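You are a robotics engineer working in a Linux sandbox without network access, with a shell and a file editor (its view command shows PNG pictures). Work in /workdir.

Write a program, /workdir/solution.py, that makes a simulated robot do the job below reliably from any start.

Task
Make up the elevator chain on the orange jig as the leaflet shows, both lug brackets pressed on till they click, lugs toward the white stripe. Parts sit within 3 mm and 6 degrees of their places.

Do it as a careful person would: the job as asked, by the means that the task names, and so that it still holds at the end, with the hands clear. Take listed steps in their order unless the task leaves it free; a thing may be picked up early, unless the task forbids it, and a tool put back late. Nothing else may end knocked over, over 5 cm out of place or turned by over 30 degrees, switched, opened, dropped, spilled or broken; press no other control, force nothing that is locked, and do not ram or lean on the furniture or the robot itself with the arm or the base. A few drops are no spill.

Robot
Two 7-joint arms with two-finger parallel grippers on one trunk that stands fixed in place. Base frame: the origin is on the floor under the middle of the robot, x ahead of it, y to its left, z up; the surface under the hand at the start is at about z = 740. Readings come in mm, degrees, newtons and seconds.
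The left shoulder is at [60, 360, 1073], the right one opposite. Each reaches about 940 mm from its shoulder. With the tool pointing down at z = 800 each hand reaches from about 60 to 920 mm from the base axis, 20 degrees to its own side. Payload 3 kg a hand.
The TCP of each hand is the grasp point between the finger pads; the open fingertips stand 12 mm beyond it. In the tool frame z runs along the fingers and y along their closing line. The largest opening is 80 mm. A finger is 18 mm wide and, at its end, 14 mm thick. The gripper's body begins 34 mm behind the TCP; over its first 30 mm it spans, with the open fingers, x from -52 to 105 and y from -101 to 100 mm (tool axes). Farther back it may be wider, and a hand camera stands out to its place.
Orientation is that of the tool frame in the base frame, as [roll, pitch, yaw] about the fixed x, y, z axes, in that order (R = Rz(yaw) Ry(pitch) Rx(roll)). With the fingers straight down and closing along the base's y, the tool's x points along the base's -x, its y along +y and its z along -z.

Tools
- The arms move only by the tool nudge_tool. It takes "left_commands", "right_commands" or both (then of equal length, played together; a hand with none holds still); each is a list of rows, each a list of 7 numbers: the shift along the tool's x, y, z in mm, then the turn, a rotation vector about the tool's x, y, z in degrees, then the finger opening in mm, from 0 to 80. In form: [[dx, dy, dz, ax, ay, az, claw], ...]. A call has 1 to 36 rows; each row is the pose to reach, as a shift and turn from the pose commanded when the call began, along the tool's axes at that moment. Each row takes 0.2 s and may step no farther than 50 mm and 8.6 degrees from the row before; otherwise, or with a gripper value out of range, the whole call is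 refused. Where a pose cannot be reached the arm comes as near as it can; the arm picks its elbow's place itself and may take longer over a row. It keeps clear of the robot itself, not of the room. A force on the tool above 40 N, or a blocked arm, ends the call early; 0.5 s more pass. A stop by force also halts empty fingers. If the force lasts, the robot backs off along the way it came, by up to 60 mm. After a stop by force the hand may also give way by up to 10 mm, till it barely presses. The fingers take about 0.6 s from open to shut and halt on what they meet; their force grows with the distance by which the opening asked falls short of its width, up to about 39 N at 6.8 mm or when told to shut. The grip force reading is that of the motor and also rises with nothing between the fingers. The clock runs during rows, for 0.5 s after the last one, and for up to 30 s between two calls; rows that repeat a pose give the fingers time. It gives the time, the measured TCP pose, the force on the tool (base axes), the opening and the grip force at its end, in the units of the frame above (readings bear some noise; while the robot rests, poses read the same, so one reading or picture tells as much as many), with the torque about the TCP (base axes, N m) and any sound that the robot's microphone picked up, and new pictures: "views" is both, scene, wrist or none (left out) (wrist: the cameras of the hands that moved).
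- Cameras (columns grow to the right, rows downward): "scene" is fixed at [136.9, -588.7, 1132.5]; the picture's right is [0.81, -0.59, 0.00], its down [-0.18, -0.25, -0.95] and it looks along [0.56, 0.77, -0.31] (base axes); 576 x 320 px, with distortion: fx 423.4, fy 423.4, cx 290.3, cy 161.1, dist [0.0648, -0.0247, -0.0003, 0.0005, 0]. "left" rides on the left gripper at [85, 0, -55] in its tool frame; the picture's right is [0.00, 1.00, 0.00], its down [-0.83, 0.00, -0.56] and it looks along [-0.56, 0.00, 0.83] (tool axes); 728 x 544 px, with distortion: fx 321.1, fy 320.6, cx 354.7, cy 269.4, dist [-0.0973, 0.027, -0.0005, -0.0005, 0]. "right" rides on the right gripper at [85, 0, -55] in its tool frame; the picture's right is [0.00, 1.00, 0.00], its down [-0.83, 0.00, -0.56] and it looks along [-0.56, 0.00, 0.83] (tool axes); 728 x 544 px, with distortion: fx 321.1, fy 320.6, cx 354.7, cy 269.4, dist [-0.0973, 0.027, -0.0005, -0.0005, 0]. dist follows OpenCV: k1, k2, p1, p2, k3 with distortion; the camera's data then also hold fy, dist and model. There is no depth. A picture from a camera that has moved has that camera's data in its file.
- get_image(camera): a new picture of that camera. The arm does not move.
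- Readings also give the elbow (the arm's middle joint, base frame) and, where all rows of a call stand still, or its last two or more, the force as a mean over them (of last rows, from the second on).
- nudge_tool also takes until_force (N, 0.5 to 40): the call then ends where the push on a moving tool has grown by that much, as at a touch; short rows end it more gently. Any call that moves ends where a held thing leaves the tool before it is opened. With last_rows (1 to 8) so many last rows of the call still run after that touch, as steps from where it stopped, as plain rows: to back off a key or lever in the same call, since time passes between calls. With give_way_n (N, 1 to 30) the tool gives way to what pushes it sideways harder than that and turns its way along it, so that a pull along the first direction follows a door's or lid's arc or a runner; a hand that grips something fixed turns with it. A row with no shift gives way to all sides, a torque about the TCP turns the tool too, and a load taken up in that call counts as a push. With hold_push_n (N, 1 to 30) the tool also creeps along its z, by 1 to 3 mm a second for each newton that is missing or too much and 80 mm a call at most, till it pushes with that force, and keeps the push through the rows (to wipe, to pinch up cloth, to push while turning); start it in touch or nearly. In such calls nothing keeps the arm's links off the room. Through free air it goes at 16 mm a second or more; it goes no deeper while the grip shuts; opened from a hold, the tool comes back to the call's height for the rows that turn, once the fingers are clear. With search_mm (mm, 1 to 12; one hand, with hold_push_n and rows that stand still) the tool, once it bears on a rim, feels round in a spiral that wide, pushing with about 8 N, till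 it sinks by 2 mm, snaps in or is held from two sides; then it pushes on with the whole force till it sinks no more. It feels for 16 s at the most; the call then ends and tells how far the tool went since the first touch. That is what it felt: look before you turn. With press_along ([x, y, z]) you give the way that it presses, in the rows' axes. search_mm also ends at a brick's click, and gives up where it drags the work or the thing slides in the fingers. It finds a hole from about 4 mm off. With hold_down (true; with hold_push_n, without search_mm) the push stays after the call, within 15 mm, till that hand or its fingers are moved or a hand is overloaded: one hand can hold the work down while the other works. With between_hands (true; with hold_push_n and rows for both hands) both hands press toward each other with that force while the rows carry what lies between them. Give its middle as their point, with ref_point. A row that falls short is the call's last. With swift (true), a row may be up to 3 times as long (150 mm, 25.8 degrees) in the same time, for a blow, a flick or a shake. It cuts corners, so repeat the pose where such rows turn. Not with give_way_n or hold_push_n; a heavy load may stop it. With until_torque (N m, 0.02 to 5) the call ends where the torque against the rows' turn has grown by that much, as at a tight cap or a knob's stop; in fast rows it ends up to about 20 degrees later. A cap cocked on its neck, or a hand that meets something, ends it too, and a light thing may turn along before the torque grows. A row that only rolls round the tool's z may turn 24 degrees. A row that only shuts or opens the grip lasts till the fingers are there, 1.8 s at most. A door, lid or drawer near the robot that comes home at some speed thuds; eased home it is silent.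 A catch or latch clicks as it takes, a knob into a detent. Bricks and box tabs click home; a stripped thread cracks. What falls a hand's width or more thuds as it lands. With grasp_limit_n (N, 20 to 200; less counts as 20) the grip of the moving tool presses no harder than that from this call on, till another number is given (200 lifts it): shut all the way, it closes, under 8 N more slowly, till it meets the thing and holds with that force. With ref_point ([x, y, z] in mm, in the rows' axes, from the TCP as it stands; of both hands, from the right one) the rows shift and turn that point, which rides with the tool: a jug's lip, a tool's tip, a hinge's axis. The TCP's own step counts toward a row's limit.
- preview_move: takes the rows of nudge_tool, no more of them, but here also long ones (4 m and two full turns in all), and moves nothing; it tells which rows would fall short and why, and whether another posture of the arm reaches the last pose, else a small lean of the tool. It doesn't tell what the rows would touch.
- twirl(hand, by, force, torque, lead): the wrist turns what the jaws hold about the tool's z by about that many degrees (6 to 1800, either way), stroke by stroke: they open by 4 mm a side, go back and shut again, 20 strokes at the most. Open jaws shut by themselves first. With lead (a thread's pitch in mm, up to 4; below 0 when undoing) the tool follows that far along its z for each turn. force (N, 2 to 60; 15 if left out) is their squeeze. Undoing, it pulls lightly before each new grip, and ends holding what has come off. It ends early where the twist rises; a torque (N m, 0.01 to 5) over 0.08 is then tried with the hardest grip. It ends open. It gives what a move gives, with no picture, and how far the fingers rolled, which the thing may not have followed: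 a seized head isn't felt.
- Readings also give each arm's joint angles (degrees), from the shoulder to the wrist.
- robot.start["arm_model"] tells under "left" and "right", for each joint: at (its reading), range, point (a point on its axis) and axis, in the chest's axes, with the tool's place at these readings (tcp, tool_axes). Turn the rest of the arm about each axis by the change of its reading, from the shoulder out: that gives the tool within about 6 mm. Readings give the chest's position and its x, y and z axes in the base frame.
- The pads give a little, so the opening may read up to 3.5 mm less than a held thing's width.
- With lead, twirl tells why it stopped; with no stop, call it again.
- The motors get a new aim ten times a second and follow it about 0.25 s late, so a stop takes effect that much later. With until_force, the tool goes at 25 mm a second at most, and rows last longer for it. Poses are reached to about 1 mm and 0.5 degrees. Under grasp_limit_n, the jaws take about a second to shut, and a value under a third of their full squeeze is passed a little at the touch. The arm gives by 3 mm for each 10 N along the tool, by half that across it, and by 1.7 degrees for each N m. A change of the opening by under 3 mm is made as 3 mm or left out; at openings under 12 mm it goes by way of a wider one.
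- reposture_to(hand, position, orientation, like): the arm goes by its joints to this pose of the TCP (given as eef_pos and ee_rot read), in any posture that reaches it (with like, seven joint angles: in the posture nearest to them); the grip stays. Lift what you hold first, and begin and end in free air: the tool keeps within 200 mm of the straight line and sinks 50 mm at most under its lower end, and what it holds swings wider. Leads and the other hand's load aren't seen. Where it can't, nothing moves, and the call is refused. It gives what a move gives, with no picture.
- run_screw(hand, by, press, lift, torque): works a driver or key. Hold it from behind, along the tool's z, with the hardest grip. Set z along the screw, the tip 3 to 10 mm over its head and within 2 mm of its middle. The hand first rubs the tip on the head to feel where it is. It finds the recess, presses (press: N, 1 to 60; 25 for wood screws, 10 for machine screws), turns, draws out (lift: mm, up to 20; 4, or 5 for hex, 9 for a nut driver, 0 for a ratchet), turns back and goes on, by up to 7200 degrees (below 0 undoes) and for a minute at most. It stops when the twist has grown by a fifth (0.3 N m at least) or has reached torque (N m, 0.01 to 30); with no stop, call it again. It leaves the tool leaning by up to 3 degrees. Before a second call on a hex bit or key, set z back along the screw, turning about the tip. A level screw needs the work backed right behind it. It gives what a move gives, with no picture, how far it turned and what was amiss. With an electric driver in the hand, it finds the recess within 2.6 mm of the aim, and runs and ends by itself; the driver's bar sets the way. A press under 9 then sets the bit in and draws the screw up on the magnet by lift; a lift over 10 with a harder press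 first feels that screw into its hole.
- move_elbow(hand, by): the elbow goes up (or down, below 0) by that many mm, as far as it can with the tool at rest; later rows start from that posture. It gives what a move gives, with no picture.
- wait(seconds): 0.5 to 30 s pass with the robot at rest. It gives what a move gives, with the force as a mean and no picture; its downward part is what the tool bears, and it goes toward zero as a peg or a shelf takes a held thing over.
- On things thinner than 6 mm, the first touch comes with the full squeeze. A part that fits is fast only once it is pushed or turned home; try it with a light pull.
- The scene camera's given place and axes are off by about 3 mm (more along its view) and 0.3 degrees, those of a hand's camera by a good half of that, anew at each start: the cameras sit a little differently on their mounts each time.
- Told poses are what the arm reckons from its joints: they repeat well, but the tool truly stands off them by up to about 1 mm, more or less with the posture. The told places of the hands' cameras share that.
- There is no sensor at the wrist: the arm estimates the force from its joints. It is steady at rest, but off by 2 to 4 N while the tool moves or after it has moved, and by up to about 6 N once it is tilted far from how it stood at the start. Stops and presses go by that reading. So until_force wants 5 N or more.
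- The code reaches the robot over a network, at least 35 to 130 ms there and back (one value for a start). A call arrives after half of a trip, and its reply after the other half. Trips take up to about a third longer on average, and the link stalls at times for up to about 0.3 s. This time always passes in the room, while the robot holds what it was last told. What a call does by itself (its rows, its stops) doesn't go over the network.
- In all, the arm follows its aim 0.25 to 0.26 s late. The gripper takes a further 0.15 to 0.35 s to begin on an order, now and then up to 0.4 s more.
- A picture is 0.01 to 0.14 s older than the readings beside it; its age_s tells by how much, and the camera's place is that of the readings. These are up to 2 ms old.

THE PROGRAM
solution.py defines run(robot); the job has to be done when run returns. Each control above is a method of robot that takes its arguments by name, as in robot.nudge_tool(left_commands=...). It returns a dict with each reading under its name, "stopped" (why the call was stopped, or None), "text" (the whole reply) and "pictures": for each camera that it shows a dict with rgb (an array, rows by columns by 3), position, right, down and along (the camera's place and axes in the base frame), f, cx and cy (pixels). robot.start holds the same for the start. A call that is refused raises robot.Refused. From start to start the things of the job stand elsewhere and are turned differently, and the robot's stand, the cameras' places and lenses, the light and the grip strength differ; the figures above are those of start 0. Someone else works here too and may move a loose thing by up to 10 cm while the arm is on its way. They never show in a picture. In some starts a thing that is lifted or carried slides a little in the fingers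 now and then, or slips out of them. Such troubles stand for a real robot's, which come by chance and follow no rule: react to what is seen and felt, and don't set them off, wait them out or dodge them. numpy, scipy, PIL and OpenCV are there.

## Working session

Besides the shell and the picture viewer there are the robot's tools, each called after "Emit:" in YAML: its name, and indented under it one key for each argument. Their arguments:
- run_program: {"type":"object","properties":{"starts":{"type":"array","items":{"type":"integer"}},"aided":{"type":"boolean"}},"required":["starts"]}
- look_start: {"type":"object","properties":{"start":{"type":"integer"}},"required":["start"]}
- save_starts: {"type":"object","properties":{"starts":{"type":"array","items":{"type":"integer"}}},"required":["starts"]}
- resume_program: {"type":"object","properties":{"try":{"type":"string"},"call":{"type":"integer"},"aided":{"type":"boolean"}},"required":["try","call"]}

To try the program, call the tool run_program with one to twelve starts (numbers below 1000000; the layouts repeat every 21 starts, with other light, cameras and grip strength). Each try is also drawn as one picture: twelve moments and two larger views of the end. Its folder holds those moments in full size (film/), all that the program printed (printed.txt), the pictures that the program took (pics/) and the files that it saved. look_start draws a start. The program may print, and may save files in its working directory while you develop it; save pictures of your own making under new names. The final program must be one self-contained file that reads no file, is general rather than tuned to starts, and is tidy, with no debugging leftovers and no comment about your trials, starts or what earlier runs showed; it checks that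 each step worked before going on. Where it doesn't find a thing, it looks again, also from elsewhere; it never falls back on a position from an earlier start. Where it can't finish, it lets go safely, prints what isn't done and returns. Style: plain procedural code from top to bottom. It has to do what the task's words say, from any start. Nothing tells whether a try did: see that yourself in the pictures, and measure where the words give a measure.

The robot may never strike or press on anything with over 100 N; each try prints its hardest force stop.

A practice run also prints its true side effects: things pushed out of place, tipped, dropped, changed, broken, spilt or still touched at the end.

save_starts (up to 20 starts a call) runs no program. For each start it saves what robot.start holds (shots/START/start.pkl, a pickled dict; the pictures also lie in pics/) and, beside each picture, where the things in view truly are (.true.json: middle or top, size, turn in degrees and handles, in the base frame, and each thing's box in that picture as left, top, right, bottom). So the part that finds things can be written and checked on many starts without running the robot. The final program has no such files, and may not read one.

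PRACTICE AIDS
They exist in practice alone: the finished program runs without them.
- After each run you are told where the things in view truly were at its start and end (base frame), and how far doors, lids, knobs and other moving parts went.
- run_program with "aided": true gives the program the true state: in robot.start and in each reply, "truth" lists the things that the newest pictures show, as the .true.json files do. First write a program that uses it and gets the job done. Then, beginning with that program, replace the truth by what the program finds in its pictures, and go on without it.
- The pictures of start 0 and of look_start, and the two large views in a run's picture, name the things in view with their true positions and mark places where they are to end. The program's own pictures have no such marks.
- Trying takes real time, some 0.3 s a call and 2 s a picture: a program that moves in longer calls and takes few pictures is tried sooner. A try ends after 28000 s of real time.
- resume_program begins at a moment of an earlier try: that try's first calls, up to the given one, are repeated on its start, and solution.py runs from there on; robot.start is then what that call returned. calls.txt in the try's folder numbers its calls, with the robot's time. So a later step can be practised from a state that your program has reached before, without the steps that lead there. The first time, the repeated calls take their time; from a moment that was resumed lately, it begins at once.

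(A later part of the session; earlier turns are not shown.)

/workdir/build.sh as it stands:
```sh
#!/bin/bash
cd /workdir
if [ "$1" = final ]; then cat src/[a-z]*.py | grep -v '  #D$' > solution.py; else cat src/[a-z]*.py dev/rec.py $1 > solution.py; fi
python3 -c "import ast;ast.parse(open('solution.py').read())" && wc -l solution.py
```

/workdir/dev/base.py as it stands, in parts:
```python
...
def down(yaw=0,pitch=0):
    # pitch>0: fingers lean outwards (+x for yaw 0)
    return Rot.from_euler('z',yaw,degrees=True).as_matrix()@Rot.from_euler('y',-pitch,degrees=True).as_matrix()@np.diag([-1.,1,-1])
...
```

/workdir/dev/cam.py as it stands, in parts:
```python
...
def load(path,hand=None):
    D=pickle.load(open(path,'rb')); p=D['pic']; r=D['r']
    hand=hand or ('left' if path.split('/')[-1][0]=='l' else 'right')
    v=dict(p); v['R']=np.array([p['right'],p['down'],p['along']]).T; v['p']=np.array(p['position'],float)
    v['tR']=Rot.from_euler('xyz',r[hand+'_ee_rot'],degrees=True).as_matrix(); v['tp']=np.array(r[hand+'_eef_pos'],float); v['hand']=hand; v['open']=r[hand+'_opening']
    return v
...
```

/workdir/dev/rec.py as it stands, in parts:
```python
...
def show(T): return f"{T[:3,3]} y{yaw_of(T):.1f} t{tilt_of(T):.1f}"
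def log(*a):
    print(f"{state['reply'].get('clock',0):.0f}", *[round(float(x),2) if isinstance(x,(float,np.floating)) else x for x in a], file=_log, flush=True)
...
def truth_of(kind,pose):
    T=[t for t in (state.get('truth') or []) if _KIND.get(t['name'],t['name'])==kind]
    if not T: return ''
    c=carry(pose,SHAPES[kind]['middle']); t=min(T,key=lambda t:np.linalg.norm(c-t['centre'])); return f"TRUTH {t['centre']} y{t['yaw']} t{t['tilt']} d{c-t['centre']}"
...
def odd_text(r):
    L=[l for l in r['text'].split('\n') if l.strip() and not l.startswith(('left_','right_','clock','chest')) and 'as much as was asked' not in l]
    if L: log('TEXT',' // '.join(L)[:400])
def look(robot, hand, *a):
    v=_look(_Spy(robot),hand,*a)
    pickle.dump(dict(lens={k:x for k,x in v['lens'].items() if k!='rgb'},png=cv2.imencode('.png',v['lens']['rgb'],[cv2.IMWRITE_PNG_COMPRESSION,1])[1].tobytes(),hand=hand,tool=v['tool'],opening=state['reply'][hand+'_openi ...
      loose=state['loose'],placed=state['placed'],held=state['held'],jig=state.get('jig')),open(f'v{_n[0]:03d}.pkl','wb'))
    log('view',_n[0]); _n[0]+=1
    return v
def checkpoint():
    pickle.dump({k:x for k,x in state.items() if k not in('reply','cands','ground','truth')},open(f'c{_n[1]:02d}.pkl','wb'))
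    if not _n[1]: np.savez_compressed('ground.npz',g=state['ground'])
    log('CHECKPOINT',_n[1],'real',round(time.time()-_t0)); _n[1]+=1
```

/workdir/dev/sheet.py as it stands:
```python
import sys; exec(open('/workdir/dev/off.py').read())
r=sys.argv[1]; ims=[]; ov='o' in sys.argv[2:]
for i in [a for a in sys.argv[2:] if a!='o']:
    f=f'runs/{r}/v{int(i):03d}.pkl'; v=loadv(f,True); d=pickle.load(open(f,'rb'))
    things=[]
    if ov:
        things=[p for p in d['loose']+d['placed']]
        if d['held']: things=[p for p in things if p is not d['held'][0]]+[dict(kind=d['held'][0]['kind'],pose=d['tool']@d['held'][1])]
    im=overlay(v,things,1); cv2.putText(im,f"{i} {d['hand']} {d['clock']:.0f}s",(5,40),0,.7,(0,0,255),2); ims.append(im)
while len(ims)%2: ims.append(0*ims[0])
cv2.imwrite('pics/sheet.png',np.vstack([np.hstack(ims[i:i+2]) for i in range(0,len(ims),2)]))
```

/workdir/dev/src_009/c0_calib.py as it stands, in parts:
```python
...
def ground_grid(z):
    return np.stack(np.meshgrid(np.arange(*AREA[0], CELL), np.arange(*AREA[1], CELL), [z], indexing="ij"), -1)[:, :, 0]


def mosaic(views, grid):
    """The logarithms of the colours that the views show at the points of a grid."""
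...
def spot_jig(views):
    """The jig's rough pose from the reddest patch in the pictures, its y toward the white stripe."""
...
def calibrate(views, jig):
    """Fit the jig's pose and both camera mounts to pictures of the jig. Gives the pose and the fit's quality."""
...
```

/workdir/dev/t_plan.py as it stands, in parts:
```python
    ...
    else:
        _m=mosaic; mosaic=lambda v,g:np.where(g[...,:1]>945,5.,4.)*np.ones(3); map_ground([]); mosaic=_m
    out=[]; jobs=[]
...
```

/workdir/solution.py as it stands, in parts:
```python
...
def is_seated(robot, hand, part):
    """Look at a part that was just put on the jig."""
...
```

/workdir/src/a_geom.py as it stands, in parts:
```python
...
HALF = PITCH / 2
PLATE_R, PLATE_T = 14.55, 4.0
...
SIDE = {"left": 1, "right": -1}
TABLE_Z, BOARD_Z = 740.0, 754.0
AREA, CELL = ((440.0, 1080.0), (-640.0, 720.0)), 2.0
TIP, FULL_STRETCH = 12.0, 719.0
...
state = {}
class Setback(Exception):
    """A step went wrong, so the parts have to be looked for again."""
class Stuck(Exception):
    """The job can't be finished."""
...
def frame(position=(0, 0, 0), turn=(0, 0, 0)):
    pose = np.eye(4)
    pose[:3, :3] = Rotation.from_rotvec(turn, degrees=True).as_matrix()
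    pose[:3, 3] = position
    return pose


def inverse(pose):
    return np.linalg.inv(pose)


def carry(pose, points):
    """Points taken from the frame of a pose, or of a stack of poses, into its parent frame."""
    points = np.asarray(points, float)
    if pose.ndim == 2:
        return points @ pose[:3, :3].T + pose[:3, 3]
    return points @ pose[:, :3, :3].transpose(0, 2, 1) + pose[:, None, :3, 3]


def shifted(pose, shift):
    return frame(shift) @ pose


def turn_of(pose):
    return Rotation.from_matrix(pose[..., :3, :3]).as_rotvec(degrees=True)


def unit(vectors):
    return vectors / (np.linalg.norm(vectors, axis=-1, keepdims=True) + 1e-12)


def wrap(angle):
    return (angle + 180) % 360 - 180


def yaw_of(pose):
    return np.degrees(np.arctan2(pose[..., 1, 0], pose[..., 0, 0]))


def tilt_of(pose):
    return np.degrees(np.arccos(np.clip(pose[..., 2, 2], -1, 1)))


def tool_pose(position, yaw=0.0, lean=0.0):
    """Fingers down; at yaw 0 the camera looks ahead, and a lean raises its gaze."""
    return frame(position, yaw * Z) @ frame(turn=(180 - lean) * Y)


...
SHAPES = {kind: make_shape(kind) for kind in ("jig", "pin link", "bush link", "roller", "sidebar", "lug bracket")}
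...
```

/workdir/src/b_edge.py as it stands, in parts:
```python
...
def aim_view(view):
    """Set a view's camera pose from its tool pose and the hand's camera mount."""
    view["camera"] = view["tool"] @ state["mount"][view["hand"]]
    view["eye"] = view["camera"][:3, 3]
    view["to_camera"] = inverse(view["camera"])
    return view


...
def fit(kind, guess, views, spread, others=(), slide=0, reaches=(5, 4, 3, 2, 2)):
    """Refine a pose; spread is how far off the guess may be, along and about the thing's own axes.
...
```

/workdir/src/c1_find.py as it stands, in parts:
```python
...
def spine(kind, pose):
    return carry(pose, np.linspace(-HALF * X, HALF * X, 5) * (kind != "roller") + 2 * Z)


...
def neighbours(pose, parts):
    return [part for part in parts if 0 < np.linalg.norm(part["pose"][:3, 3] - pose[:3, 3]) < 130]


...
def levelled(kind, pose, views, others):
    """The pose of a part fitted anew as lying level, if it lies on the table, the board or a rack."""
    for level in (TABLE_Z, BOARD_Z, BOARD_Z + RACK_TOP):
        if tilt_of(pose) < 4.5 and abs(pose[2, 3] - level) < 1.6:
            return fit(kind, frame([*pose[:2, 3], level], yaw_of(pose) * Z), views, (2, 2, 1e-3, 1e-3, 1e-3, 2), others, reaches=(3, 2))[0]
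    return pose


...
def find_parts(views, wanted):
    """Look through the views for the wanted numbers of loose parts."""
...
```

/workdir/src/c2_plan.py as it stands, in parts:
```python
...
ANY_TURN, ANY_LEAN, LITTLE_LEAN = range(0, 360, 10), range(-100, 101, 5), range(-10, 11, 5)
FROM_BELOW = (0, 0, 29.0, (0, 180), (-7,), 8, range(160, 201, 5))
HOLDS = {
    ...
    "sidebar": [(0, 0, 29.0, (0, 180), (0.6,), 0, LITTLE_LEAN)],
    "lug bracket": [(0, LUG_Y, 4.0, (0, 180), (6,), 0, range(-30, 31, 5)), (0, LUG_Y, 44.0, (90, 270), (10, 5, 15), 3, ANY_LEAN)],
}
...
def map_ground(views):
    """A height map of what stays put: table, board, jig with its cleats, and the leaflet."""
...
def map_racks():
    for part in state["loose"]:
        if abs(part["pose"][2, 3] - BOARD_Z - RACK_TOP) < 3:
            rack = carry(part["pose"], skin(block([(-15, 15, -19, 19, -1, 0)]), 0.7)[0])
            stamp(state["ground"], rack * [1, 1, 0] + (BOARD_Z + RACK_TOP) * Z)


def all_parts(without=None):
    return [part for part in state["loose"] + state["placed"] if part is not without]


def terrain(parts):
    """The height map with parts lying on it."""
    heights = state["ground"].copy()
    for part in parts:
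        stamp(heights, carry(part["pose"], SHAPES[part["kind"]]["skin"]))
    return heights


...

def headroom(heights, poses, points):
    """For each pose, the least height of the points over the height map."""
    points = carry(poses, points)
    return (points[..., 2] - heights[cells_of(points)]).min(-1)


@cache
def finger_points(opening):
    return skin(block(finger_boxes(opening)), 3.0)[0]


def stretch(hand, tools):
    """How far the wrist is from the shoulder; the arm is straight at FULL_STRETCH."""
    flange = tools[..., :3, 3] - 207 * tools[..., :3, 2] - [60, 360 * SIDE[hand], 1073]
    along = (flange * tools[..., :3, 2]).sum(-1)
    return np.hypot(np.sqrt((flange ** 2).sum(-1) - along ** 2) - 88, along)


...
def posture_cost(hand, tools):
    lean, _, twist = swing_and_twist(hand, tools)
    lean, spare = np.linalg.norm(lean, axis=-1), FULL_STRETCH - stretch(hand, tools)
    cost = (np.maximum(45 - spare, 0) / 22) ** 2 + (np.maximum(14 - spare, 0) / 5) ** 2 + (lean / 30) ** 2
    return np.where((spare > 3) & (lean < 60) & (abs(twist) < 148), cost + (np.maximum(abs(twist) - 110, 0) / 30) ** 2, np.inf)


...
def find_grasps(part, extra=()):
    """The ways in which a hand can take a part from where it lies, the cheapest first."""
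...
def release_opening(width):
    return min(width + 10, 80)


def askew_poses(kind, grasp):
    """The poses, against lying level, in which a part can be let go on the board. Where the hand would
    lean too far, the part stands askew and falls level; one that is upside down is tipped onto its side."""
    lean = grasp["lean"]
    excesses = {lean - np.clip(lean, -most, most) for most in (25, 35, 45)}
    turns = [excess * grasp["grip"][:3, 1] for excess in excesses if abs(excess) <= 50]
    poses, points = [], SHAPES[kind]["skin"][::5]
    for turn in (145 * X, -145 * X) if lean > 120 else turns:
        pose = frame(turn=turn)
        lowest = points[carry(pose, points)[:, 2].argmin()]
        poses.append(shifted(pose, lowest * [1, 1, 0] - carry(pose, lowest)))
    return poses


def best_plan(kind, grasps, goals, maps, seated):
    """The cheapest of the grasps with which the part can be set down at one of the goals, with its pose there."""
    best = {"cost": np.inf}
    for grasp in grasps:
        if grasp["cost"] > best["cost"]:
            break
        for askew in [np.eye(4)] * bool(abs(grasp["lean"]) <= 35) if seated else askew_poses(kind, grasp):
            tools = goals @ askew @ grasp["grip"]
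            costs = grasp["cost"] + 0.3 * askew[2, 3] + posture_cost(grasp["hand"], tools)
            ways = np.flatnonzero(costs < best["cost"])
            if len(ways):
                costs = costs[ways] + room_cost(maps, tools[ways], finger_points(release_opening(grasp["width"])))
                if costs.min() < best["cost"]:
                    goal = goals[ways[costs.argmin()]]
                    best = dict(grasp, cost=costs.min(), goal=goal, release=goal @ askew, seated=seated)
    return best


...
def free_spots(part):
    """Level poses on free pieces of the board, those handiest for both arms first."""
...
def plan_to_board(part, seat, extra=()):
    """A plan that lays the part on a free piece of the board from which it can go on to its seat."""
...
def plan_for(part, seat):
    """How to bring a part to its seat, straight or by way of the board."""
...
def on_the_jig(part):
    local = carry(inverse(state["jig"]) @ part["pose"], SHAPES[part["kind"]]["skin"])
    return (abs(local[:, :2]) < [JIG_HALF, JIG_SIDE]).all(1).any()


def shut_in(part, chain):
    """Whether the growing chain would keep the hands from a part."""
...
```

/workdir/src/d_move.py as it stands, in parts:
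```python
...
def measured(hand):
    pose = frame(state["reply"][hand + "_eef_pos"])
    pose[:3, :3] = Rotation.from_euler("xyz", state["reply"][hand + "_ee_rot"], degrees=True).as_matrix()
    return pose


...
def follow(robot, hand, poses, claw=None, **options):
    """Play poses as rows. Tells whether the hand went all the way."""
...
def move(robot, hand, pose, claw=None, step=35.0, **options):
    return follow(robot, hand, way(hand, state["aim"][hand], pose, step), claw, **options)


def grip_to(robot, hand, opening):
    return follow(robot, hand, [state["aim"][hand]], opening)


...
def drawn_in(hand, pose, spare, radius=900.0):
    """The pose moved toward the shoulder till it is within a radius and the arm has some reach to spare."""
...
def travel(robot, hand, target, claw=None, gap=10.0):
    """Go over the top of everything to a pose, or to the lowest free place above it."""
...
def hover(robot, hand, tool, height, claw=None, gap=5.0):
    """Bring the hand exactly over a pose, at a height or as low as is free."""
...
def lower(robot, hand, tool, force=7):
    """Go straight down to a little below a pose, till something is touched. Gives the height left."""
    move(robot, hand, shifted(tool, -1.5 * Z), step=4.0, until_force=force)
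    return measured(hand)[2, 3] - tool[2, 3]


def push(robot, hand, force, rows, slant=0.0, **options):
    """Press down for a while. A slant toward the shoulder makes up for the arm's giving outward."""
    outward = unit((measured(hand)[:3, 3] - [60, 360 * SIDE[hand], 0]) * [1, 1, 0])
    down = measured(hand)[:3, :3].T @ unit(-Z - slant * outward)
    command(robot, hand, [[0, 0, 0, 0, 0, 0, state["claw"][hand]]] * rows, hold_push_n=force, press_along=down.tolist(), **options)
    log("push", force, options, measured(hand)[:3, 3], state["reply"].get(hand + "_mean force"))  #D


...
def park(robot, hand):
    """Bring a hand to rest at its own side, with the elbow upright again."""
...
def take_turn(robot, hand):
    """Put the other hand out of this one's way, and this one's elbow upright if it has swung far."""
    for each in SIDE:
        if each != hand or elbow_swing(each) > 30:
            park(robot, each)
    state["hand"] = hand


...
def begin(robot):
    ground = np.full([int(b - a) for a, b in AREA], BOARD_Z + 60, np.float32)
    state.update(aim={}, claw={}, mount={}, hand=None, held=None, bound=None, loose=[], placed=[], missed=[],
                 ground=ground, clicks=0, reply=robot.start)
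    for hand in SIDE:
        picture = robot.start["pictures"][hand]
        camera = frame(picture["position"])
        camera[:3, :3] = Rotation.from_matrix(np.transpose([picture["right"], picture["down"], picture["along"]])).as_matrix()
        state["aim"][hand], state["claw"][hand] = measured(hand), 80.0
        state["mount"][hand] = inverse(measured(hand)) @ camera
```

```bash
cd /workdir && cat > src/e_job.py <<'EOF'
# ---------------------------------------------------------------- looking round
# The leaflet's steps: each kind of part, its places along the jig in half pitches,
# the height of its underside there, and the height of what it has to get over.

STEPS = {"pin link": ((-2, 2), 12.0, 16.0), "bush link": ((-4, 0, 4), 16.0, 51.0), "roller": ((-5, -3, -1, 1, 3, 5), 20.0, 51.0),
         "sidebar": ((-4, 0, 4), 39.0, 51.0), "lug bracket": ((-2, 2), 43.0, 51.0)}


def open_seats(kind):
    places, height, _ = STEPS[kind]
    seats = [state["jig"] @ frame([place * HALF, 0, height]) for place in places]
    return [seat for seat in seats if all(np.linalg.norm((part["pose"] - seat)[:3, 3]) > 15 for part in state["placed"] if part["kind"] == kind)]


def sweep(robot, number):
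    """Pictures of the whole work place from above; each number gives other viewpoints."""
    views = []
    for hand, ys in (("left", (480, 360, 240, 120, 0)), ("right", (-40, -160, -280, -400))):
        take_turn(robot, hand)
        for k, y in enumerate(ys):
            x = 720 + (-55, 55, 0)[(k + number) % (2 if number < 2 else 3)]
            views.append(look(robot, hand, tool_pose([x, y + 40 * (number % 3 == 1), 940], -90 * SIDE[hand], -15), 80))
    return views


def find_jig(robot):
    """Find the jig and set up the cameras on it. Gives the pictures of the work place."""
    views = []
    for number in range(3):
        views += sweep(robot, number)
        jig = spot_jig(views)
        if jig is None:
            continue
        near = []
        for hand in ("right", "left"):
            take_turn(robot, hand)
            side = SIDE[hand]
            for yaw, lean, shift in ((-90, 0, 0), (-45, -15, 35), (0, 20, 0), (90, 0, 0)):
                near.append(look(robot, hand, tool_pose(jig[:3, 3] + [-shift, side * (150 + shift), 90], side * yaw, lean), 80))
        state["jig"], quality = calibrate(views + near, jig)
        log("jig", show(state["jig"]), quality)  #D
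        if quality > 0.6:
            return views
    raise Stuck("the jig was not found")


def confirm_seated(views):
    """Count the part that was bound for the jig as placed, if the pictures show it on its seat."""
    kind, seat = state["bound"]["kind"], state["bound"]["pose"]
    near = [view for view in views if unit(view["eye"] - seat[:3, 3])[2] > 0.5]
    pose, quality, count = fit(kind, seat, near, (1.5, 1.5, 1.0, 1.5, 1.5, 1.5), neighbours(seat, state["placed"]), slide=6)
    off = abs(spine(kind, pose) - spine(kind, seat)).max()
    log("seated?", kind, round(quality, 2), count, off, truth_of(kind, seat))  #D
    if quality > 0.45 and count > 50 and off < (4.5 if kind == "lug bracket" else 3.5):
        state["placed"].append(state["bound"])
        state["bound"] = None


def survey(robot, views=()):
    """Find all the parts that are not yet on the jig, looking from elsewhere while any is missing."""
    views = list(views)
    for number in range(3):
        if number or not views:
            views += sweep(robot, number)
        if state["bound"]:
            confirm_seated(views)
        wanted = {kind: len(open_seats(kind)) for kind in STEPS if open_seats(kind)}
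        state["loose"] = find_parts(views[-18:], wanted) if wanted else []
        log("survey", [(p["kind"][:3], *p["pose"][:3, 3].round().astype(int).tolist(), round(tilt_of(p["pose"])), round(p["quality"], 2)) for p in state["loose"]])  #D
        if sum(part["quality"] > 0.52 for part in state["loose"]) == sum(wanted.values()):
            break
    state["bound"] = None


def look_twice(robot, hand, pose, claw=None):
    return [look(robot, hand, pose @ frame(26 * side * Y), claw) for side in (-1, 1)]


def measure(part, views):
    """Bring a loose part's pose up to date."""
    kind, others = part["kind"], neighbours(part["pose"], all_parts(part))
    pose, quality, count = fit(kind, part["pose"], views, (3, 3, 3, 6, 6, 6), others, slide=12)
    log("measure", kind, show(pose), "moved", pose[:3, 3] - part["pose"][:3, 3], round(quality, 2), count, truth_of(kind, pose))  #D
    if quality < 0.4 or count < 50:
        raise Setback(f"a {kind} is not where it was seen")
    if kind == "roller":
        pose = pose @ frame(turn=-turn_of(inverse(part["pose"]) @ pose)[2] * Z)
    part["pose"] = levelled(kind, pose, views, others)


def measure_in_hand(views):
    """Bring the held part's pose in the hand up to date. Tells whether the pictures show it."""
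    kind, inside = state["held"]["part"]["kind"], state["held"]["inside"]
    own = [aim_view(dict(view, tool=np.eye(4))) for view in views]
    kept = fit(kind, inside, own, (0.15, 0.15, 0.05, 0.2, 0.2, 1.0))
    slid = fit(kind, inside, own, (2, 2, 2, 5, 5, 5), slide=10)
    pose, quality, _ = slid if slid[1] > kept[1] + 0.1 else kept
    log("in hand", *[x for f in (kept, slid) for x in ((inverse(inside) @ f[0])[:3, 3], turn_of(inverse(inside) @ f[0]), round(f[1], 2))], kept[2])  #D
    if quality < 0.35:
        return False
    state["held"]["inside"] = pose
    for view in views:
        view["held"] = [{"kind": kind, "pose": view["tool"] @ pose}]
    return True


def exact_seat(kind, seat, views):
    """The pose in which the part goes into its pocket or onto its pins or bushes, as the pictures show those."""
    jig = {"kind": "jig", "pose": state["jig"]}
    below = {"bush link": "pin link", "roller": "bush link", "sidebar": "bush link", "lug bracket": "pin link"}.get(kind)
    posts = [(part, x) for part in state["placed"] if part["kind"] == below for x in (-HALF, HALF)]
    posts += [(jig, x * HALF) for x in {"pin link": (-3, -1, 1, 3), "bush link": (-5, 5)}.get(kind, ())]
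    seen, fitted = [], {}
    for hole in carry(seat, [[0, 0, 0]] if kind == "roller" else [-HALF * X, HALF * X]):
        part, x = min(posts, key=lambda post: np.linalg.norm((carry(post[0]["pose"], post[1] * X) - hole)[:2]))
        if id(part) not in fitted:
            others = [other for other in state["placed"] if other is not part]
            pose, quality, count = fit(part["kind"], part["pose"], views, (1.5, 1.5, 0.2, 0.1, 0.1, 1.5), others, slide=9, reaches=(3, 3, 2, 2))
            log("bearer", part["kind"], pose[:3, 3] - part["pose"][:3, 3], round(wrap(yaw_of(pose) - yaw_of(part["pose"])), 2), round(quality, 2), count)  #D
            fitted[id(part)] = pose if quality > 0.35 and count > 20 else part["pose"]
        seen.append(carry(fitted[id(part)], x * X))
    along = seen[-1] - seen[0] if len(seen) > 1 else seat[:3, 0]
    return frame([*np.mean(seen, 0)[:2], seat[2, 3]], np.degrees(np.arctan2(along[1], along[0])) * Z)


# ---------------------------------------------------------------- handling one part

def pick(robot, part, plan):
    """Take a part as planned."""
    hand, kind = plan["hand"], part["kind"]
    take_turn(robot, hand)
    measure(part, look_twice(robot, hand, part["pose"] @ plan["grip"] @ frame(-50 * Z), 80))
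    tool = part["pose"] @ plan["grip"]
    state["missed"].append(tool)
    hover(robot, hand, tool, np.ptp(carry(part["pose"], SHAPES[kind]["skin"])[:, 2]) + 4, plan["opening"])
    move(robot, hand, tool, step=5.0, until_force=8)
    log("down", (inverse(tool) @ measured(hand))[:3, 3], "stretch", stretch(hand, tool), np.round(state["reply"][hand + "_joint angles"]))  #D
    if np.linalg.norm((measured(hand) - tool)[:3, 3]) > 2.5:
        raise Setback(f"the fingers did not get round a {kind}")
    if not grip_to(robot, hand, 0):
        move(robot, hand, shifted(tool, Z), 0)
        grip_to(robot, hand, 0)
    width = state["reply"][hand + "_opening"]
    log("grip", width, state["reply"][hand + "_finger_force"], state["reply"][hand + "_ft_force"])  #D
    if not max(plan["width"] - 4.0, 2.0) < width < plan["width"] + 2.5:
        grip_to(robot, hand, plan["opening"])
        raise Setback(f"the fingers did not get hold of a {kind}")
    state["missed"].pop()
    miss = inverse(measured(hand)) @ tool
    miss[1, 3] = 0
    state["held"] = {"part": part, "inside": miss @ inverse(plan["grip"]), "width": width, "taken at": tool}


def let_go(robot, hand):
    width, state["held"] = state["held"]["width"], None
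    grip_to(robot, hand, release_opening(width))


def feel_into_seat(robot, hand, tool, pivot, near_enough):
    """Lower the held part onto its seat. If it is blocked, swing it a little about the post
    by which it is held, if any, and then feel round. Tells whether it went down."""
    left = lower(robot, hand, tool)
    log("lowered", state["held"]["part"]["kind"], round(left, 2), measured(hand)[:3, 3] - tool[:3, 3], state["reply"][hand + "_ft_force"], "stretch", stretch(hand, tool))  #D
    for swing in (1.7, -1.7, 3.4, -3.4, 0) if pivot is not None else ():
        if left > near_enough:
            swung = frame(pivot, swing * Z) @ frame(-pivot) @ tool
            raised = shifted(state["aim"][hand], 2 * Z)
            follow(robot, hand, [raised, shifted(swung, (raised - swung)[2, 3] * Z)])
            left = lower(robot, hand, swung)
            log("swung", swing, left)  #D
    if left > near_enough:
        push(robot, hand, 8, 5, search_mm=3)
        left = lower(robot, hand, shifted(measured(hand), (tool - measured(hand))[2, 3] * Z))
        log("left", left)  #D
    return left <= near_enough


def put_on_jig(robot, part, plan):
    """Bring the held part onto its seat, let go there and see that it sits."""
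    hand, kind, seat = plan["hand"], part["kind"], plan["goal"]
    over = state["jig"][2, 3] + STEPS[kind][2] - seat[2, 3]
    state["bound"] = bound = {"kind": kind, "pose": seat, "clicks": 0}
    for _ in range(3):
        views = look_twice(robot, hand, shifted(seat, (over + 20) * Z) @ inverse(state["held"]["inside"]))
        if not measure_in_hand(views):
            raise Setback(f"a {kind} does not sit in the fingers as it should")
        bound["pose"] = exact_seat(kind, seat, views)
        tool = bound["pose"] @ inverse(state["held"]["inside"])
        hover(robot, hand, tool, over + 2.5, gap=4)
        pivot = carry(bound["pose"], plan["post"] * X) if plan["post"] else None
        if feel_into_seat(robot, hand, tool, pivot, 5.0 if kind == "lug bracket" else 2.0):
            break
    else:
        raise Setback(f"a {kind} did not go onto its seat")
    state["clicks"] = 0
    if kind == "lug bracket":
        push(robot, hand, 30, 18, slant=0.3)
        log("left", measured(hand)[2, 3] - tool[2, 3], "clicks", state["clicks"])  #D
    let_go(robot, hand)
    state["loose"] = [other for other in state["loose"] if other is not part] + [bound]
    view = look(robot, hand, state["aim"][hand] @ frame(-40 * Z), 80)
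    state["loose"].pop()
    bound["clicks"] = state["clicks"]
    if bound["clicks"] > 0:
        state["placed"].append(bound)
        state["bound"] = None
    else:
        confirm_seated([view])
    if state["bound"]:
        raise Setback(f"a {kind} does not sit on its seat")


def put_on_board(robot, part, plan):
    """Lay the held part down on the board."""
    hand = plan["hand"]
    measure_in_hand([look(robot, hand, shifted(plan["release"], 25 * Z) @ inverse(state["held"]["inside"]))])
    tool = plan["release"] @ inverse(state["held"]["inside"])
    hover(robot, hand, tool, 10)
    left = lower(robot, hand, tool)
    log("board", left)  #D
    part["pose"] = plan["goal"]
    let_go(robot, hand)
    if left > 4 or tilt_of(plan["release"]) > 60:
        raise Setback(f"a {part['kind']} does not lie level on the board")


def carry_out(robot, part, plan):
    log("PLAN", part["kind"], show(part["pose"]), "->", plan["goal"][:3, 3], f"t{tilt_of(plan['release']):.0f}", *[plan[k] for k in ("hand", "lean", "width", "opening", "cost", "seated")])  #D
    pick(robot, part, plan)
    (put_on_jig if plan["seated"] else put_on_board)(robot, part, plan)
    checkpoint()  #D


def recover(robot):
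    """After a setback, put back what the hand still holds and raise the hand."""
    hand = state["hand"]
    with suppress(Setback):
        if state["held"]:
            state["missed"].append(state["held"]["taken at"])
            tool = state["held"]["part"]["pose"] @ inverse(state["held"]["inside"])
            travel(robot, hand, shifted(tool, 10 * Z))
            lower(robot, hand, shifted(state["aim"][hand], (tool - state["aim"][hand])[2, 3] * Z))
            let_go(robot, hand)
    if measured(hand)[2, 3] < BOARD_Z + 130:
        move(robot, hand, drawn_in(hand, shifted(state["aim"][hand], 50 * Z), 2), step=12.0)


def press_home(robot, bracket):
    """Press with shut fingers on a lug bracket's plate beside each pin, till it is down."""
    state["clicks"] = bracket["clicks"]
    for force in (30, 36):
        heights = []
        for x in (-11, 11):
            tools = np.array([bracket["pose"] @ tool_pose([x, -3, PLATE_T + 9 * abs(np.sin(np.radians(lean)))], turn, lean) @ frame(-TIP * Z)
                              for turn in (90, 270) for lean in range(-25, 26, 5)])
            hand = min(SIDE, key=lambda hand: posture_cost(hand, tools).min())
            tool = tools[posture_cost(hand, tools).argmin()]
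            take_turn(robot, hand)
            hover(robot, hand, tool, 8, 0)
            left = lower(robot, hand, tool)
            if left < 5:
                push(robot, hand, force, 18, slant=0.3)
            heights.append(measured(hand)[2, 3] - tool[2, 3])
            log("pressed", x, left, heights[-1], "clicks", state["clicks"])  #D
        if max(heights) < 1.5 or (max(heights) < 2.5 and state["clicks"] > 0):
            return
    raise Stuck("a lug bracket did not click home")


# ---------------------------------------------------------------- the job

def pairs_of(kind):
    """The loose parts of a kind, each with an open seat, in their order along the jig."""
    parts = [part for part in state["loose"] if part["kind"] == kind]
    return list(zip(sorted(parts, key=lambda part: part["pose"][:3, 3] @ state["jig"][:3, 0]), open_seats(kind)))


def fetch_early(robot):
    """Bring to the front of the board the parts that have fallen on the jig or that the chain would put out of reach."""
    chain = []
    for kind in STEPS:
        for part, seat in pairs_of(kind):
            if on_the_jig(part) or shut_in(part, chain):
                plan = plan_to_board(part, seat, chain)
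                if plan["cost"] < np.inf:
                    carry_out(robot, part, plan)
                elif on_the_jig(part):
                    raise Setback(f"a {kind} lies on the jig where no hand can take it")
            chain.append({"kind": kind, "pose": seat})


def next_move(kind):
    for part, seat in pairs_of(kind):
        plan = plan_for(part, seat)
        if plan["cost"] < np.inf:
            return part, plan
        log("no plan", kind, show(part["pose"]))  #D
    raise Setback(f"no {kind} was found where a hand can take it")


def finish_chain(robot):
    """Do the leaflet's steps that are still open."""
    fetch_early(robot)
    for kind in STEPS:
        while open_seats(kind):
            carry_out(robot, *next_move(kind))
    for bracket in state["placed"][-2:]:
        press_home(robot, bracket)


def assemble(robot):
    views = find_jig(robot)
    state["first look"] = mosaic(views[:9], ground_grid(BOARD_Z + 8))
    map_ground(views)
    survey(robot, views)
    map_racks()
    checkpoint()  #D
    setbacks = []
    while True:
        try:
            return finish_chain(robot)
        except Setback as trouble:
            log("SETBACK", trouble, measured(state["hand"])[:3, 3])  #D
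            recover(robot)
            setbacks.append(len(state["placed"]))
            if setbacks.count(setbacks[-1]) > 6:
                raise Stuck(trouble)
            survey(robot)


def run(robot):
    begin(robot)
    try:
        assemble(robot)
        print("The chain is made up.")
    except (Stuck, robot.Refused) as trouble:
        missing = {kind: len(places) - sum(part["kind"] == kind for part in state["placed"]) for kind, (places, _, _) in STEPS.items()}
        print(f"Not done: {trouble}. Parts not yet on the jig: {missing}")
        recover(robot)
    for hand in SIDE:
        park(robot, hand)
EOF
python3 - <<'EOF'
p='/workdir/dev/rec.py'; s=open(p).read()
s=s.replace("""and 'as much as was asked' not in l]""","""and 'as much as was asked' not in l and 'joints allow a turn' not in l and not l.startswith(('stops so far','hardest press'))]""")
s=s.replace("""if k not in('reply','cands','ground','truth')}""","""if k not in('reply','cands','ground','truth','dbg','trials','first look')}""")
s=s.replace("""np.savez_compressed('ground.npz',g=state['ground'])""","""np.savez_compressed('ground.npz',g=state['ground'],f=state['first look'].astype(np.float32))""")
s=s.replace("""held=state['held'],jig""","""held=state['held'],bound=state['bound'],jig""")
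open(p,'w').write(s)
p='/workdir/dev/sheet.py'; s=open(p).read()
s=s.replace("d['held'][0]","d['held']['part']").replace("d['held'][1]","d['held']['inside']")
open(p,'w').write(s)
EOF
./build.sh; cat dev/t_tumble.py
```

```text
1484 solution.py
exec(open('/workdir/dev/off.py').read())
def first(r,k):
    V=[loadv(f'runs/{r}/v{i:03d}.pkl',True) for i in range(9)]
    for i in range(k,k-9,-1): loadv(f'runs/{r}/v{i:03d}.pkl',True)
    return [aim_view(v) for v in V]
def survey_views(r,t):
    L=[l.split() for l in open(f'runs/{r}/log.txt')]
    ks=[int(w[2]) for w in L if w[1]=='view' and int(w[0])<=t][-9:]
    V=[loadv(f'runs/{r}/v{k:03d}.pkl',True) for k in ks]; d=pickle.load(open(f'runs/{r}/v{ks[-1]:03d}.pkl','rb'))
    state.update(placed=d['placed'],loose=d['loose'],jig=d['jig'],ground=np.load(f'runs/{r}/ground.npz')['g'])
    state['first look']=mosaic(first(r,ks[-1]),ground_grid(BOARD_Z+8))
    T={(t['name'],tuple(t['centre'])):t for v in V for t in v['truth'] or []}
    return V,list(T.values()),ks
if __name__=='__main__':
  for a in sys.argv[1:]:
    r,t=a.split('@'); V,T,ks=survey_views(r,int(t))
    wanted={k:n-sum(p['kind']==k for p in state['placed']) for k,n in WANT.items()}
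    t0=time.time(); state['trials']=[]; F=find_parts(V,wanted); print(a,ks[0],'time',round(time.time()-t0,1),'sites',state.get('nsites'),'found',len(F),'of',sum(wanted.values()))
    if 'dbg' in state:
        g=lambda x:cv2.cvtColor(np.clip(x*255.,0,255).astype(np.uint8),cv2.COLOR_GRAY2BGR)[::-1,::-1]
        a_,b_,c_=state.pop('dbg'); im=g(b_*1.5).copy(); im[...,0]|=g(a_*.5)[...,0]; im[...,2]|=g(c_*.8)[...,0]; cv2.imwrite(f'pics/dbg_{a}.png',np.hstack([toimg(mosaic(V,ground_grid(762))),im]))
    for p in F:
        tt,d=nearest(T,p)
        if tilt_of(p['pose'])>45 or np.linalg.norm(d)>2.5 or p['quality']<.58 or p is F[-1]: print('  ',p['kind'],show(p['pose']),round(p['quality'],2),tt['name'],tt['centre'],tt['tilt'],d)
    print('   trials',[(round(float(p['quality']),2),int(np.linalg.norm(nearest(T,p)[1])),int(tilt_of(p['pose']))) for p in state['trials'] if p['quality']>.45], [i for i,p in enumerate(state['trials']) if p['quality']>.45])
```

```bash
cd /workdir && python3 - <<'EOF'
p='src/e_job.py'; s=open(p).read()
a=s.index("def confirm_seated"); b=s.index("def survey")
s=s[:a]+'''def is_seated(part, views):
    """Whether the pictures show a part on its seat."""
    kind, seat = part["kind"], part["pose"]
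    near = [view for view in views if unit(view["eye"] - seat[:3, 3])[2] > 0.5]
    pose, quality, count = fit(kind, seat, near, (1.5, 1.5, 1.0, 1.5, 1.5, 1.5), neighbours(seat, state["placed"]), slide=6)
    off = abs(spine(kind, pose) - spine(kind, seat)).max()
    log("seated?", kind, round(quality, 2), count, off, truth_of(kind, seat))  #D
    return quality > 0.45 and count > 50 and off < (4.5 if kind == "lug bracket" else 3.5)


'''+s[b:]
s=s.replace('''        if state["bound"]:
            confirm_seated(views)
''','''        if state["bound"] and is_seated(state["bound"], views):
            state["placed"].append(state["bound"])
            state["bound"] = None
''')
a=s.index('''    state["loose"] = [other for other in state["loose"] if other is not part] + [bound]'''); b=s.index("def put_on_board")
s=s[:a]+'''    state["loose"] = [other for other in state["loose"] if other is not part]
    state["placed"].append(bound)
    view = look(robot, hand, state["aim"][hand] @ frame(-40 * Z), 80)
    bound["clicks"] = state["clicks"]
    if bound["clicks"] < 1 and not is_seated(bound, [view]):
        state["placed"].pop()
        raise Setback(f"a {kind} does not sit on its seat")
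    state["bound"] = None


'''+s[b:]
s=s.replace('''    with suppress(Setback):
        if state["held"]:
            state["missed"].append(state["held"]["taken at"])
''','''    with suppress(Setback, robot.Refused):
        if state["held"]:
            state["bound"] = None
            state["missed"].append(state["held"]["taken at"])
''')
open(p,'w').write(s)
p='src/d_move.py'; s=open(p).read()
s=s.replace('hand=None, held=None','hand="left", held=None')
open(p,'w').write(s)
p='src/c2_plan.py'; s=open(p).read()
a=s.index("def askew_poses"); b=s.index("def best_plan")
s=s[:a]+'''def release_poses(kind, grasp, seated):
    """The poses, against lying level, in which a part can be let go. On the board it may stand askew
    and fall level, so that the hand leans less; one that is upside down is tipped onto its side."""
    lean = grasp["lean"]
    if seated:
        return [np.eye(4)] if abs(lean) <= 35 else []
    excesses = {lean - np.clip(lean, -most, most) for most in (25, 35, 45)}
    turns = [excess * grasp["grip"][:3, 1] for excess in excesses if abs(excess) <= 50]
    poses, points = [], SHAPES[kind]["skin"][::5]
    for turn in (145 * X, -145 * X) if lean > 120 else turns:
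        pose = frame(turn=turn)
        lowest = points[carry(pose, points)[:, 2].argmin()]
        poses.append(shifted(pose, lowest * [1, 1, 0] - carry(pose, lowest)))
    return poses


'''+s[b:]
s=s.replace('''[np.eye(4)] * bool(abs(grasp["lean"]) <= 35) if seated else askew_poses(kind, grasp)''','release_poses(kind, grasp, seated)')
open(p,'w').write(s)
EOF
cat > dev/t_regrasp.py <<'EOF'
exec(open('/workdir/dev/off.py').read())
r='runs/009_start0'; c=pickle.load(open(r+'/c00.pkl','rb'))
state.update(jig=c['jig'],ground=np.load(r+'/ground.npz')['g'],loose=c['loose'],placed=[],missed=[])
def lying(kind,roll,xy,yaw):
    P=frame(turn=yaw*Z)@frame(turn=roll*X)@frame(-SHAPES[kind]['middle']); P=shifted(P,[*xy,0])
    h=terrain(state['loose']); return shifted(P,-headroom(h,P,SHAPES[kind]['skin'])*Z)
spots=free_spots(dict(kind='pin link')); print([s[:2,3] for s in spots])
rng=np.random.default_rng(int(sys.argv[1]))
for kind,roll in (('pin link',106),('pin link',180),('bush link',106),('bush link',180),('roller',90),('lug bracket',-90),('lug bracket',-137),('lug bracket',137)):
    out=[]
    for yaw in rng.uniform(0,360,3):
        t0=time.time()
        p=dict(kind=kind,pose=lying(kind,roll,spots[rng.integers(len(spots))][:2,3],yaw)); state['loose']=c['loose']+[p]
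        seat=open_seats(kind)[0]; pl=plan_for(p,seat)
        out.append(f"y{yaw:.0f} "+(f"w{pl['width']:.0f} lean{pl['lean']} wl{180-tilt_of(p['pose']@pl['grip']):.0f} rel{tilt_of(pl['release']):.0f} c{pl['cost']:.0f}" if pl['cost']<np.inf else f'NONE({len(find_grasps(p))})')+f" {time.time()-t0:.0f}s")
        state['loose']=c['loose']
    print(kind,roll,' | '.join(out),flush=True)
EOF
export OMP_NUM_THREADS=1; timeout 550 python3 dev/t_regrasp.py 0
```

```text
[array([630.27,  39.79]), array([620.29,  69.8 ]), array([630.3 ,  89.79]), array([620.32, 119.8 ]), array([640.33, 139.79])]
pin link 106 y229 w73 lean60 wl46 rel35 c14 34s | y97 w73 lean75 wl31 rel50 c14 34s | y15 w73 lean75 wl31 rel50 c14 35s
pin link 180 y329 w29 lean180 wl0 rel145 c19 39s | y218 w29 lean180 wl0 rel145 c19 36s | y263 w29 lean180 wl0 rel145 c19 34s
bush link 106 y337 w15 lean70 wl36 rel45 c17 46s | y294 w15 lean65 wl41 rel40 c16 48s | y1 w15 lean60 wl46 rel35 c16 48s
bush link 180 y263 NONE(54) 2s | y63 NONE(81) 2s | y311 NONE(81) 1s
roller 90 y108 w40 lean50 wl40 rel15 c7 10s | y152 w40 lean35 wl55 rel0 c8 9s | y10 w40 lean55 wl35 rel20 c8 9s
lug bracket -90 y233 w44 lean-90 wl0 rel45 c19 2s | y222 w44 lean-90 wl0 rel45 c19 2s | y138 w44 lean-90 wl0 rel45 c19 2s
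lug bracket -137 y353 NONE(0) 1s | y247 NONE(0) 1s | y234 NONE(0) 1s
lug bracket 137 y49 w44 lean95 wl42 rel50 c27 2s | y260 NONE(2) 1s | y189 NONE(1) 1s
```

```bash
cd /workdir && python3 - <<'EOF'
p='src/c2_plan.py'; s=open(p).read()
s=s.replace("(0, 180), (-7,), 8, range(160, 201, 5))","(0, 180), (-12,), 8, range(160, 201, 5))")
s=s.replace("(90, 270), (10, 5, 15), 3, ANY_LEAN)]","(90, 270), (10, 5, 7.5), 3, range(-120, 121, 5))]")
s=s.replace("for most in (25, 35, 45)}","for most in (25, 35, 45, 55)}")
s=s.replace("if abs(excess) <= 50]",'if abs(excess) <= (60 if kind == "lug bracket" else 50)]')
s=s.replace("if lean > 120 else","if lean > 150 else")
open(p,'w').write(s)
EOF
sed -i "s/for kind,roll in .*/for kind,roll in (('bush link',180),('lug bracket',137),('lug bracket',-90)):/" dev/t_regrasp.py
export OMP_NUM_THREADS=1; (timeout 550 python3 dev/t_regrasp.py 1 &
sed -i 's/map_ground(\[v for v in V if v\[.tool.\]\[2,3\]>900\])/map_ground([v for v in V if v["tool"][2,3]>900]); map_racks()/; s/map_ground(\[\]); mosaic=_m/map_ground([]); map_racks(); mosaic=_m/' dev/t_plan.py; timeout 550 python3 dev/t_plan.py 0 1 9 13; wait)
```

```text
[array([630.27,  39.79]), array([620.29,  69.8 ]), array([630.3 ,  89.79]), array([620.32, 119.8 ]), array([640.33, 139.79])]
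bush link 180 y184 w29 lean180 wl0 rel145 c17 18s | y342 w29 lean180 wl0 rel145 c17 15s | y52 w29 lean180 wl0 rel145 c17 13s
lug bracket 137 y152 w44 lean95 wl42 rel60 c24 3s | y298 w44 lean-105 wl32 rel60 c26 3s | y147 w44 lean90 wl47 rel55 c23 3s
0 64s rol R40/25:4 | sid R29/0:0 L29/0:0 | lug R4/15:3 L4/0:0 | lug R4/20:4
lug bracket -90 y10 w44 lean-90 wl0 rel55 c19 3s | y271 w44 lean-90 wl0 rel55 c19 3s | y194 w44 lean-90 wl0 rel55 c19 2s
1 98s pin L73/0:0 R73/0:0 | bus L15/70:18 R29/0:0 | sid R29/0:0 L29/0:0 | lug R4/15:3
9 82s pin L10/40:8 R73/0:0 | bus L15/25:6 R29/0:0 | sid R29/0:0 L29/0:0 | lug R4/15:3
13 60s early rol R40/35:7 | bus L15/15:4 | bus R15/15:3 | sid R29/0:1 L29/0:1 | lug R4/5:2 L4/0:0
```

```bash
cd /workdir && sed -i 's/costs = grasp\["cost"\] + 0.3 \* askew\[2, 3\] + posture_cost/costs = grasp["cost"] + 0.2 * askew[2, 3] + (min(tilt_of(askew), 60) \/ 22) ** 2 + posture_cost/' src/c2_plan.py; grep -h PLAN runs/009_start1/log.txt runs/009_start9/log.txt | cut -c1-170 | grep -E "pin|bush"; export OMP_NUM_THREADS=1; cat > /tmp/prof.py <<'EOF'
import cProfile,pstats,sys
sys.argv=['x','1']
cProfile.run(open('/workdir/dev/t_plan.py').read(),'/tmp/p.out')
pstats.Stats('/tmp/p.out').sort_stats('cumtime').print_stats(18)
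EOF
python3 /tmp/prof.py | cut -c1-150
```

```text
73 PLAN pin link [576.02 268.49 754.  ] y43.4 t0.0 -> [770.1    3.08 766.  ] left 10 73.0 80.0 0.44 True
130 PLAN pin link [762.72 209.6  754.  ] y90.1 t0.0 -> [650.08 -30.36 754.  ] left 0 73.0 80.0 1.5 False
177 PLAN pin link [650.08 -30.36 754.  ] y-0.0 t0.0 -> [ 770.03 -123.92  766.01] right 0 73.0 80.0 0.0 True
214 PLAN bush link [705.89 298.45 754.  ] y4.6 t0.0 -> [770.13  66.58 770.  ] left 0 29.0 49.0 0.27 True
255 PLAN bush link [567.94  41.57 754.  ] y86.6 t0.0 -> [770.06 -60.42 770.  ] right 0 29.0 49.0 0.39 True
463 PLAN bush link [881.84  29.66 750.74] y70.0 t23.7 -> [620.08 -30.34 754.  ] left -65 15.0 35.0 21.44 False
523 PLAN bush link [620.08 -30.34 754.  ] y90.0 t0.0 -> [770.06 -60.42 770.  ] right 0 29.0 49.0 0.39 True
203 PLAN pin link [815.99 244.11 754.  ] y89.6 t0.0 -> [770.13   3.61 765.99] left 10 73.0 80.0 0.43 True
263 PLAN pin link [888.24 182.44 749.66] y55.9 t17.1 -> [620.12  -9.76 753.98] left 35 9.5 29.5 9.24 False
302 PLAN pin link [620.12  -9.76 753.98] y90.0 t0.0 -> [ 770.02 -123.39  766.  ] right 0 73.0 80.0 1.5 True
362 PLAN pin link [ 630.22 -108.49  754.  ] y90.0 t0.0 -> [ 770.02 -123.39  766.  ] right 0 73.0 80.0 1.5 True
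414 PLAN bush link [667.1  295.01 754.  ] y22.2 t0.0 -> [770.19  67.11 769.98] left 0 29.0 49.0 0.26 True
466 PLAN bush link [667.16 295.03 754.  ] y22.1 t0.0 -> [770.19  67.11 769.98] left 0 15.0 35.0 2.0 True
520 PLAN bush link [690.27  79.89 754.  ] y89.9 t0.0 -> [770.08 -59.89 769.99] right 5 29.0 40.0 1.01 True
554 PLAN bush link [854.26  50.02 754.  ] y69.3 t0.0 -> [620.12  -9.76 753.98] left -25 15.0 35.0 5.81 False
624 PLAN bush link [854.2   49.91 754.  ] y69.3 t0.0 -> [620.12  -9.76 753.98] left -30 15.0 35.0 7.38 False
1 96s pin L73/0:0 R73/0:0 | bus L15/65:19 R29/0:0 | sid R29/0:0 L29/0:0 | lug R4/15:3
Thu Dec 24 16:03:49 2026    /tmp/p.out

         2257043 function calls (2240635 primitive calls) in 97.009 seconds

   Ordered by: cumulative time
   List reduced from 2330 to 18 due to restriction <18>

   ncalls  tottime  percall  cumtime  percall filename:lineno(function)
    407/1    0.011    0.000   97.012   97.012 {built-in method builtins.exec}
       38    0.211    0.006   88.360    2.325 src/c2_plan.py:131(find_grasps)
       19    0.020    0.001   88.059    4.635 src/c2_plan.py:230(plan_for)
      591    0.247    0.000   82.985    0.140 src/c2_plan.py:99(room_cost)
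     1773   13.086    0.007   82.730    0.047 src/c2_plan.py:66(headroom)
    15689   48.692    0.003   48.705    0.003 src/a_geom.py:60(carry)
        3    0.009    0.003   29.561    9.854 src/c2_plan.py:214(plan_to_board)
     7829    0.048    0.000   21.214    0.003 src/c2_plan.py:20(cells_of)
    23487   10.658    0.000   21.167    0.001 src/c2_plan.py:21(<genexpr>)
    23424    0.024    0.000    6.087    0.000 {method 'clip' of 'numpy.ndarray' objects}
    24914    4.538    0.000    4.538    0.000 {method 'astype' of 'numpy.ndarray' objects}
       16    0.000    0.000    4.232    0.264 src/c2_plan.py:245(shut_in)
       12    0.003    0.000    4.231    0.353 src/c2_plan.py:249(<genexpr>)
      101    0.003    0.000    3.801    0.038 src/c2_plan.py:108(margin_maps)
        1    0.004    0.004    2.867    2.867 src/c2_plan.py:28(map_ground)
```

```bash
cd /workdir && python3 - <<'EOF'
p='src/c2_plan.py'; s=open(p).read()
a=s.index("def headroom"); b=s.index("@cache\ndef finger_points")
s=s[:a]+'''def headroom(heights, poses, points):
    """For each pose, the least height of the points over the height map."""
    rows = shifted(poses, [-AREA[0][0], -AREA[1][0], 0]).reshape(-1, 4, 4).transpose(1, 0, 2)[:3].astype(np.float32)
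    points, least = np.c_[points, np.ones(len(points))].T.astype(np.float32), np.zeros(rows.shape[1])
    for first in range(0, len(least), 100):
        x, y, z = np.ascontiguousarray(rows[:, first:first + 100]) @ points
        least[first:first + 100] = (z - cv2.remap(heights, y, x, cv2.INTER_NEAREST, borderMode=cv2.BORDER_REPLICATE)).min(1)
    return least.reshape(poses.shape[:-2])


'''+s[b:]
open(p,'w').write(s)
EOF
export OMP_NUM_THREADS=1; (timeout 550 python3 dev/t_plan.py 0 1 2 3 4 5 6 7 8 9 10 > /tmp/a.txt & timeout 550 python3 dev/t_plan.py 11 12 13 14 15 16 17 18 19 > /tmp/b.txt; wait); cat /tmp/a.txt /tmp/b.txt
```

```text
0 12s rol R40/25:4 | sid R29/0:0 L29/0:0 | lug R4/15:3 L4/0:0 | lug R4/20:4
1 18s pin L73/0:0 R73/0:0 | bus L15/65:19 R29/0:0 | sid R29/0:0 L29/0:0 | lug R4/15:3
2 12s bus L15/20:3 | sid R29/0:1 L29/0:1 | lug R4/5:2 L4/0:0
3 14s early rol L40/25:3 | pin L10/35:8 | bus L15/10:3 | sid R29/0:1 L29/0:1 | lug R4/5:2 L4/0:0
4 15s pin L10/35:7 | bus L15/10:3 | bus L15/20:7 | sid R29/0:0 L29/0:0 | lug R4/15:3 L4/0:0 | lug R4/20:4
5 8s bus L15/15:4 | rol L40/30:4 | sid L29/10:5 | lug R44/15:4 L4/0:0 | lug R4/0:0 L4/5:0
6 11s pin L73/25:4 | pin L73/20:4 | sid L29/10:5 | lug R44/15:4 L4/0:0 | lug R4/0:0 L4/5:0
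7 13s bus L15/20:4 | rol R40/35:7 | sid R29/0:1 L29/0:1 | lug R4/5:2 L4/0:0
8 20s pin L73/20:3 | pin L10/15:4 R73/5:0 | bus L15/15:4 | bus L29/0:0 R29/0:0 | rol L40/30:5 | sid L29/10:5 | lug R44/20:5
9 14s pin L10/40:8 R73/0:0 | bus L15/25:6 R29/0:0 | sid R29/0:0 L29/0:0 | lug R4/15:3
10 13s pin L10/10:3 | pin L73/35:7 | bus L15/10:4 | bus L15/30:8 | sid L29/10:5 | lug R44/20:5
11 18s bus L15/35:6 | rol L40/60:11 L40/0:0 | sid L29/10:5 | lug R44/15:4 L4/0:0 | lug R4/0:0 L4/5:0
12 19s pin L10/45:10 R73/10:0 | rol R40/30:5 | sid R29/0:1 L29/0:1 | lug R4/5:2 L4/0:0
13 12s early rol R40/35:7 | bus L15/15:4 | bus R15/15:3 | sid R29/0:1 L29/0:1 | lug R4/5:2 L4/0:0
14 8s pin L10/0:3 | rol R40/30:6 | sid L29/10:5 | lug R44/20:5
15 12s rol L40/25:3 | rol L40/65:12 L40/5:0 | sid L29/10:5 | lug R44/15:4 L4/0:0 | lug R4/0:0 L4/5:0
16 6s bus R15/20:5 | sid R29/0:0 L29/0:0 | lug R4/15:3
17 16s pin L10/15:5 | bus L15/25:6 | sid R29/0:1 L29/0:1 | lug R4/5:2 L4/0:0
18 12s pin L10/25:6 R73/0:0 | rol R40/30:5 | sid R29/0:0 L29/0:0 | lug R4/15:3
19 9s pin R10/10:4 | sid R29/0:1 L29/0:1 | lug R4/5:2 L4/0:0
```

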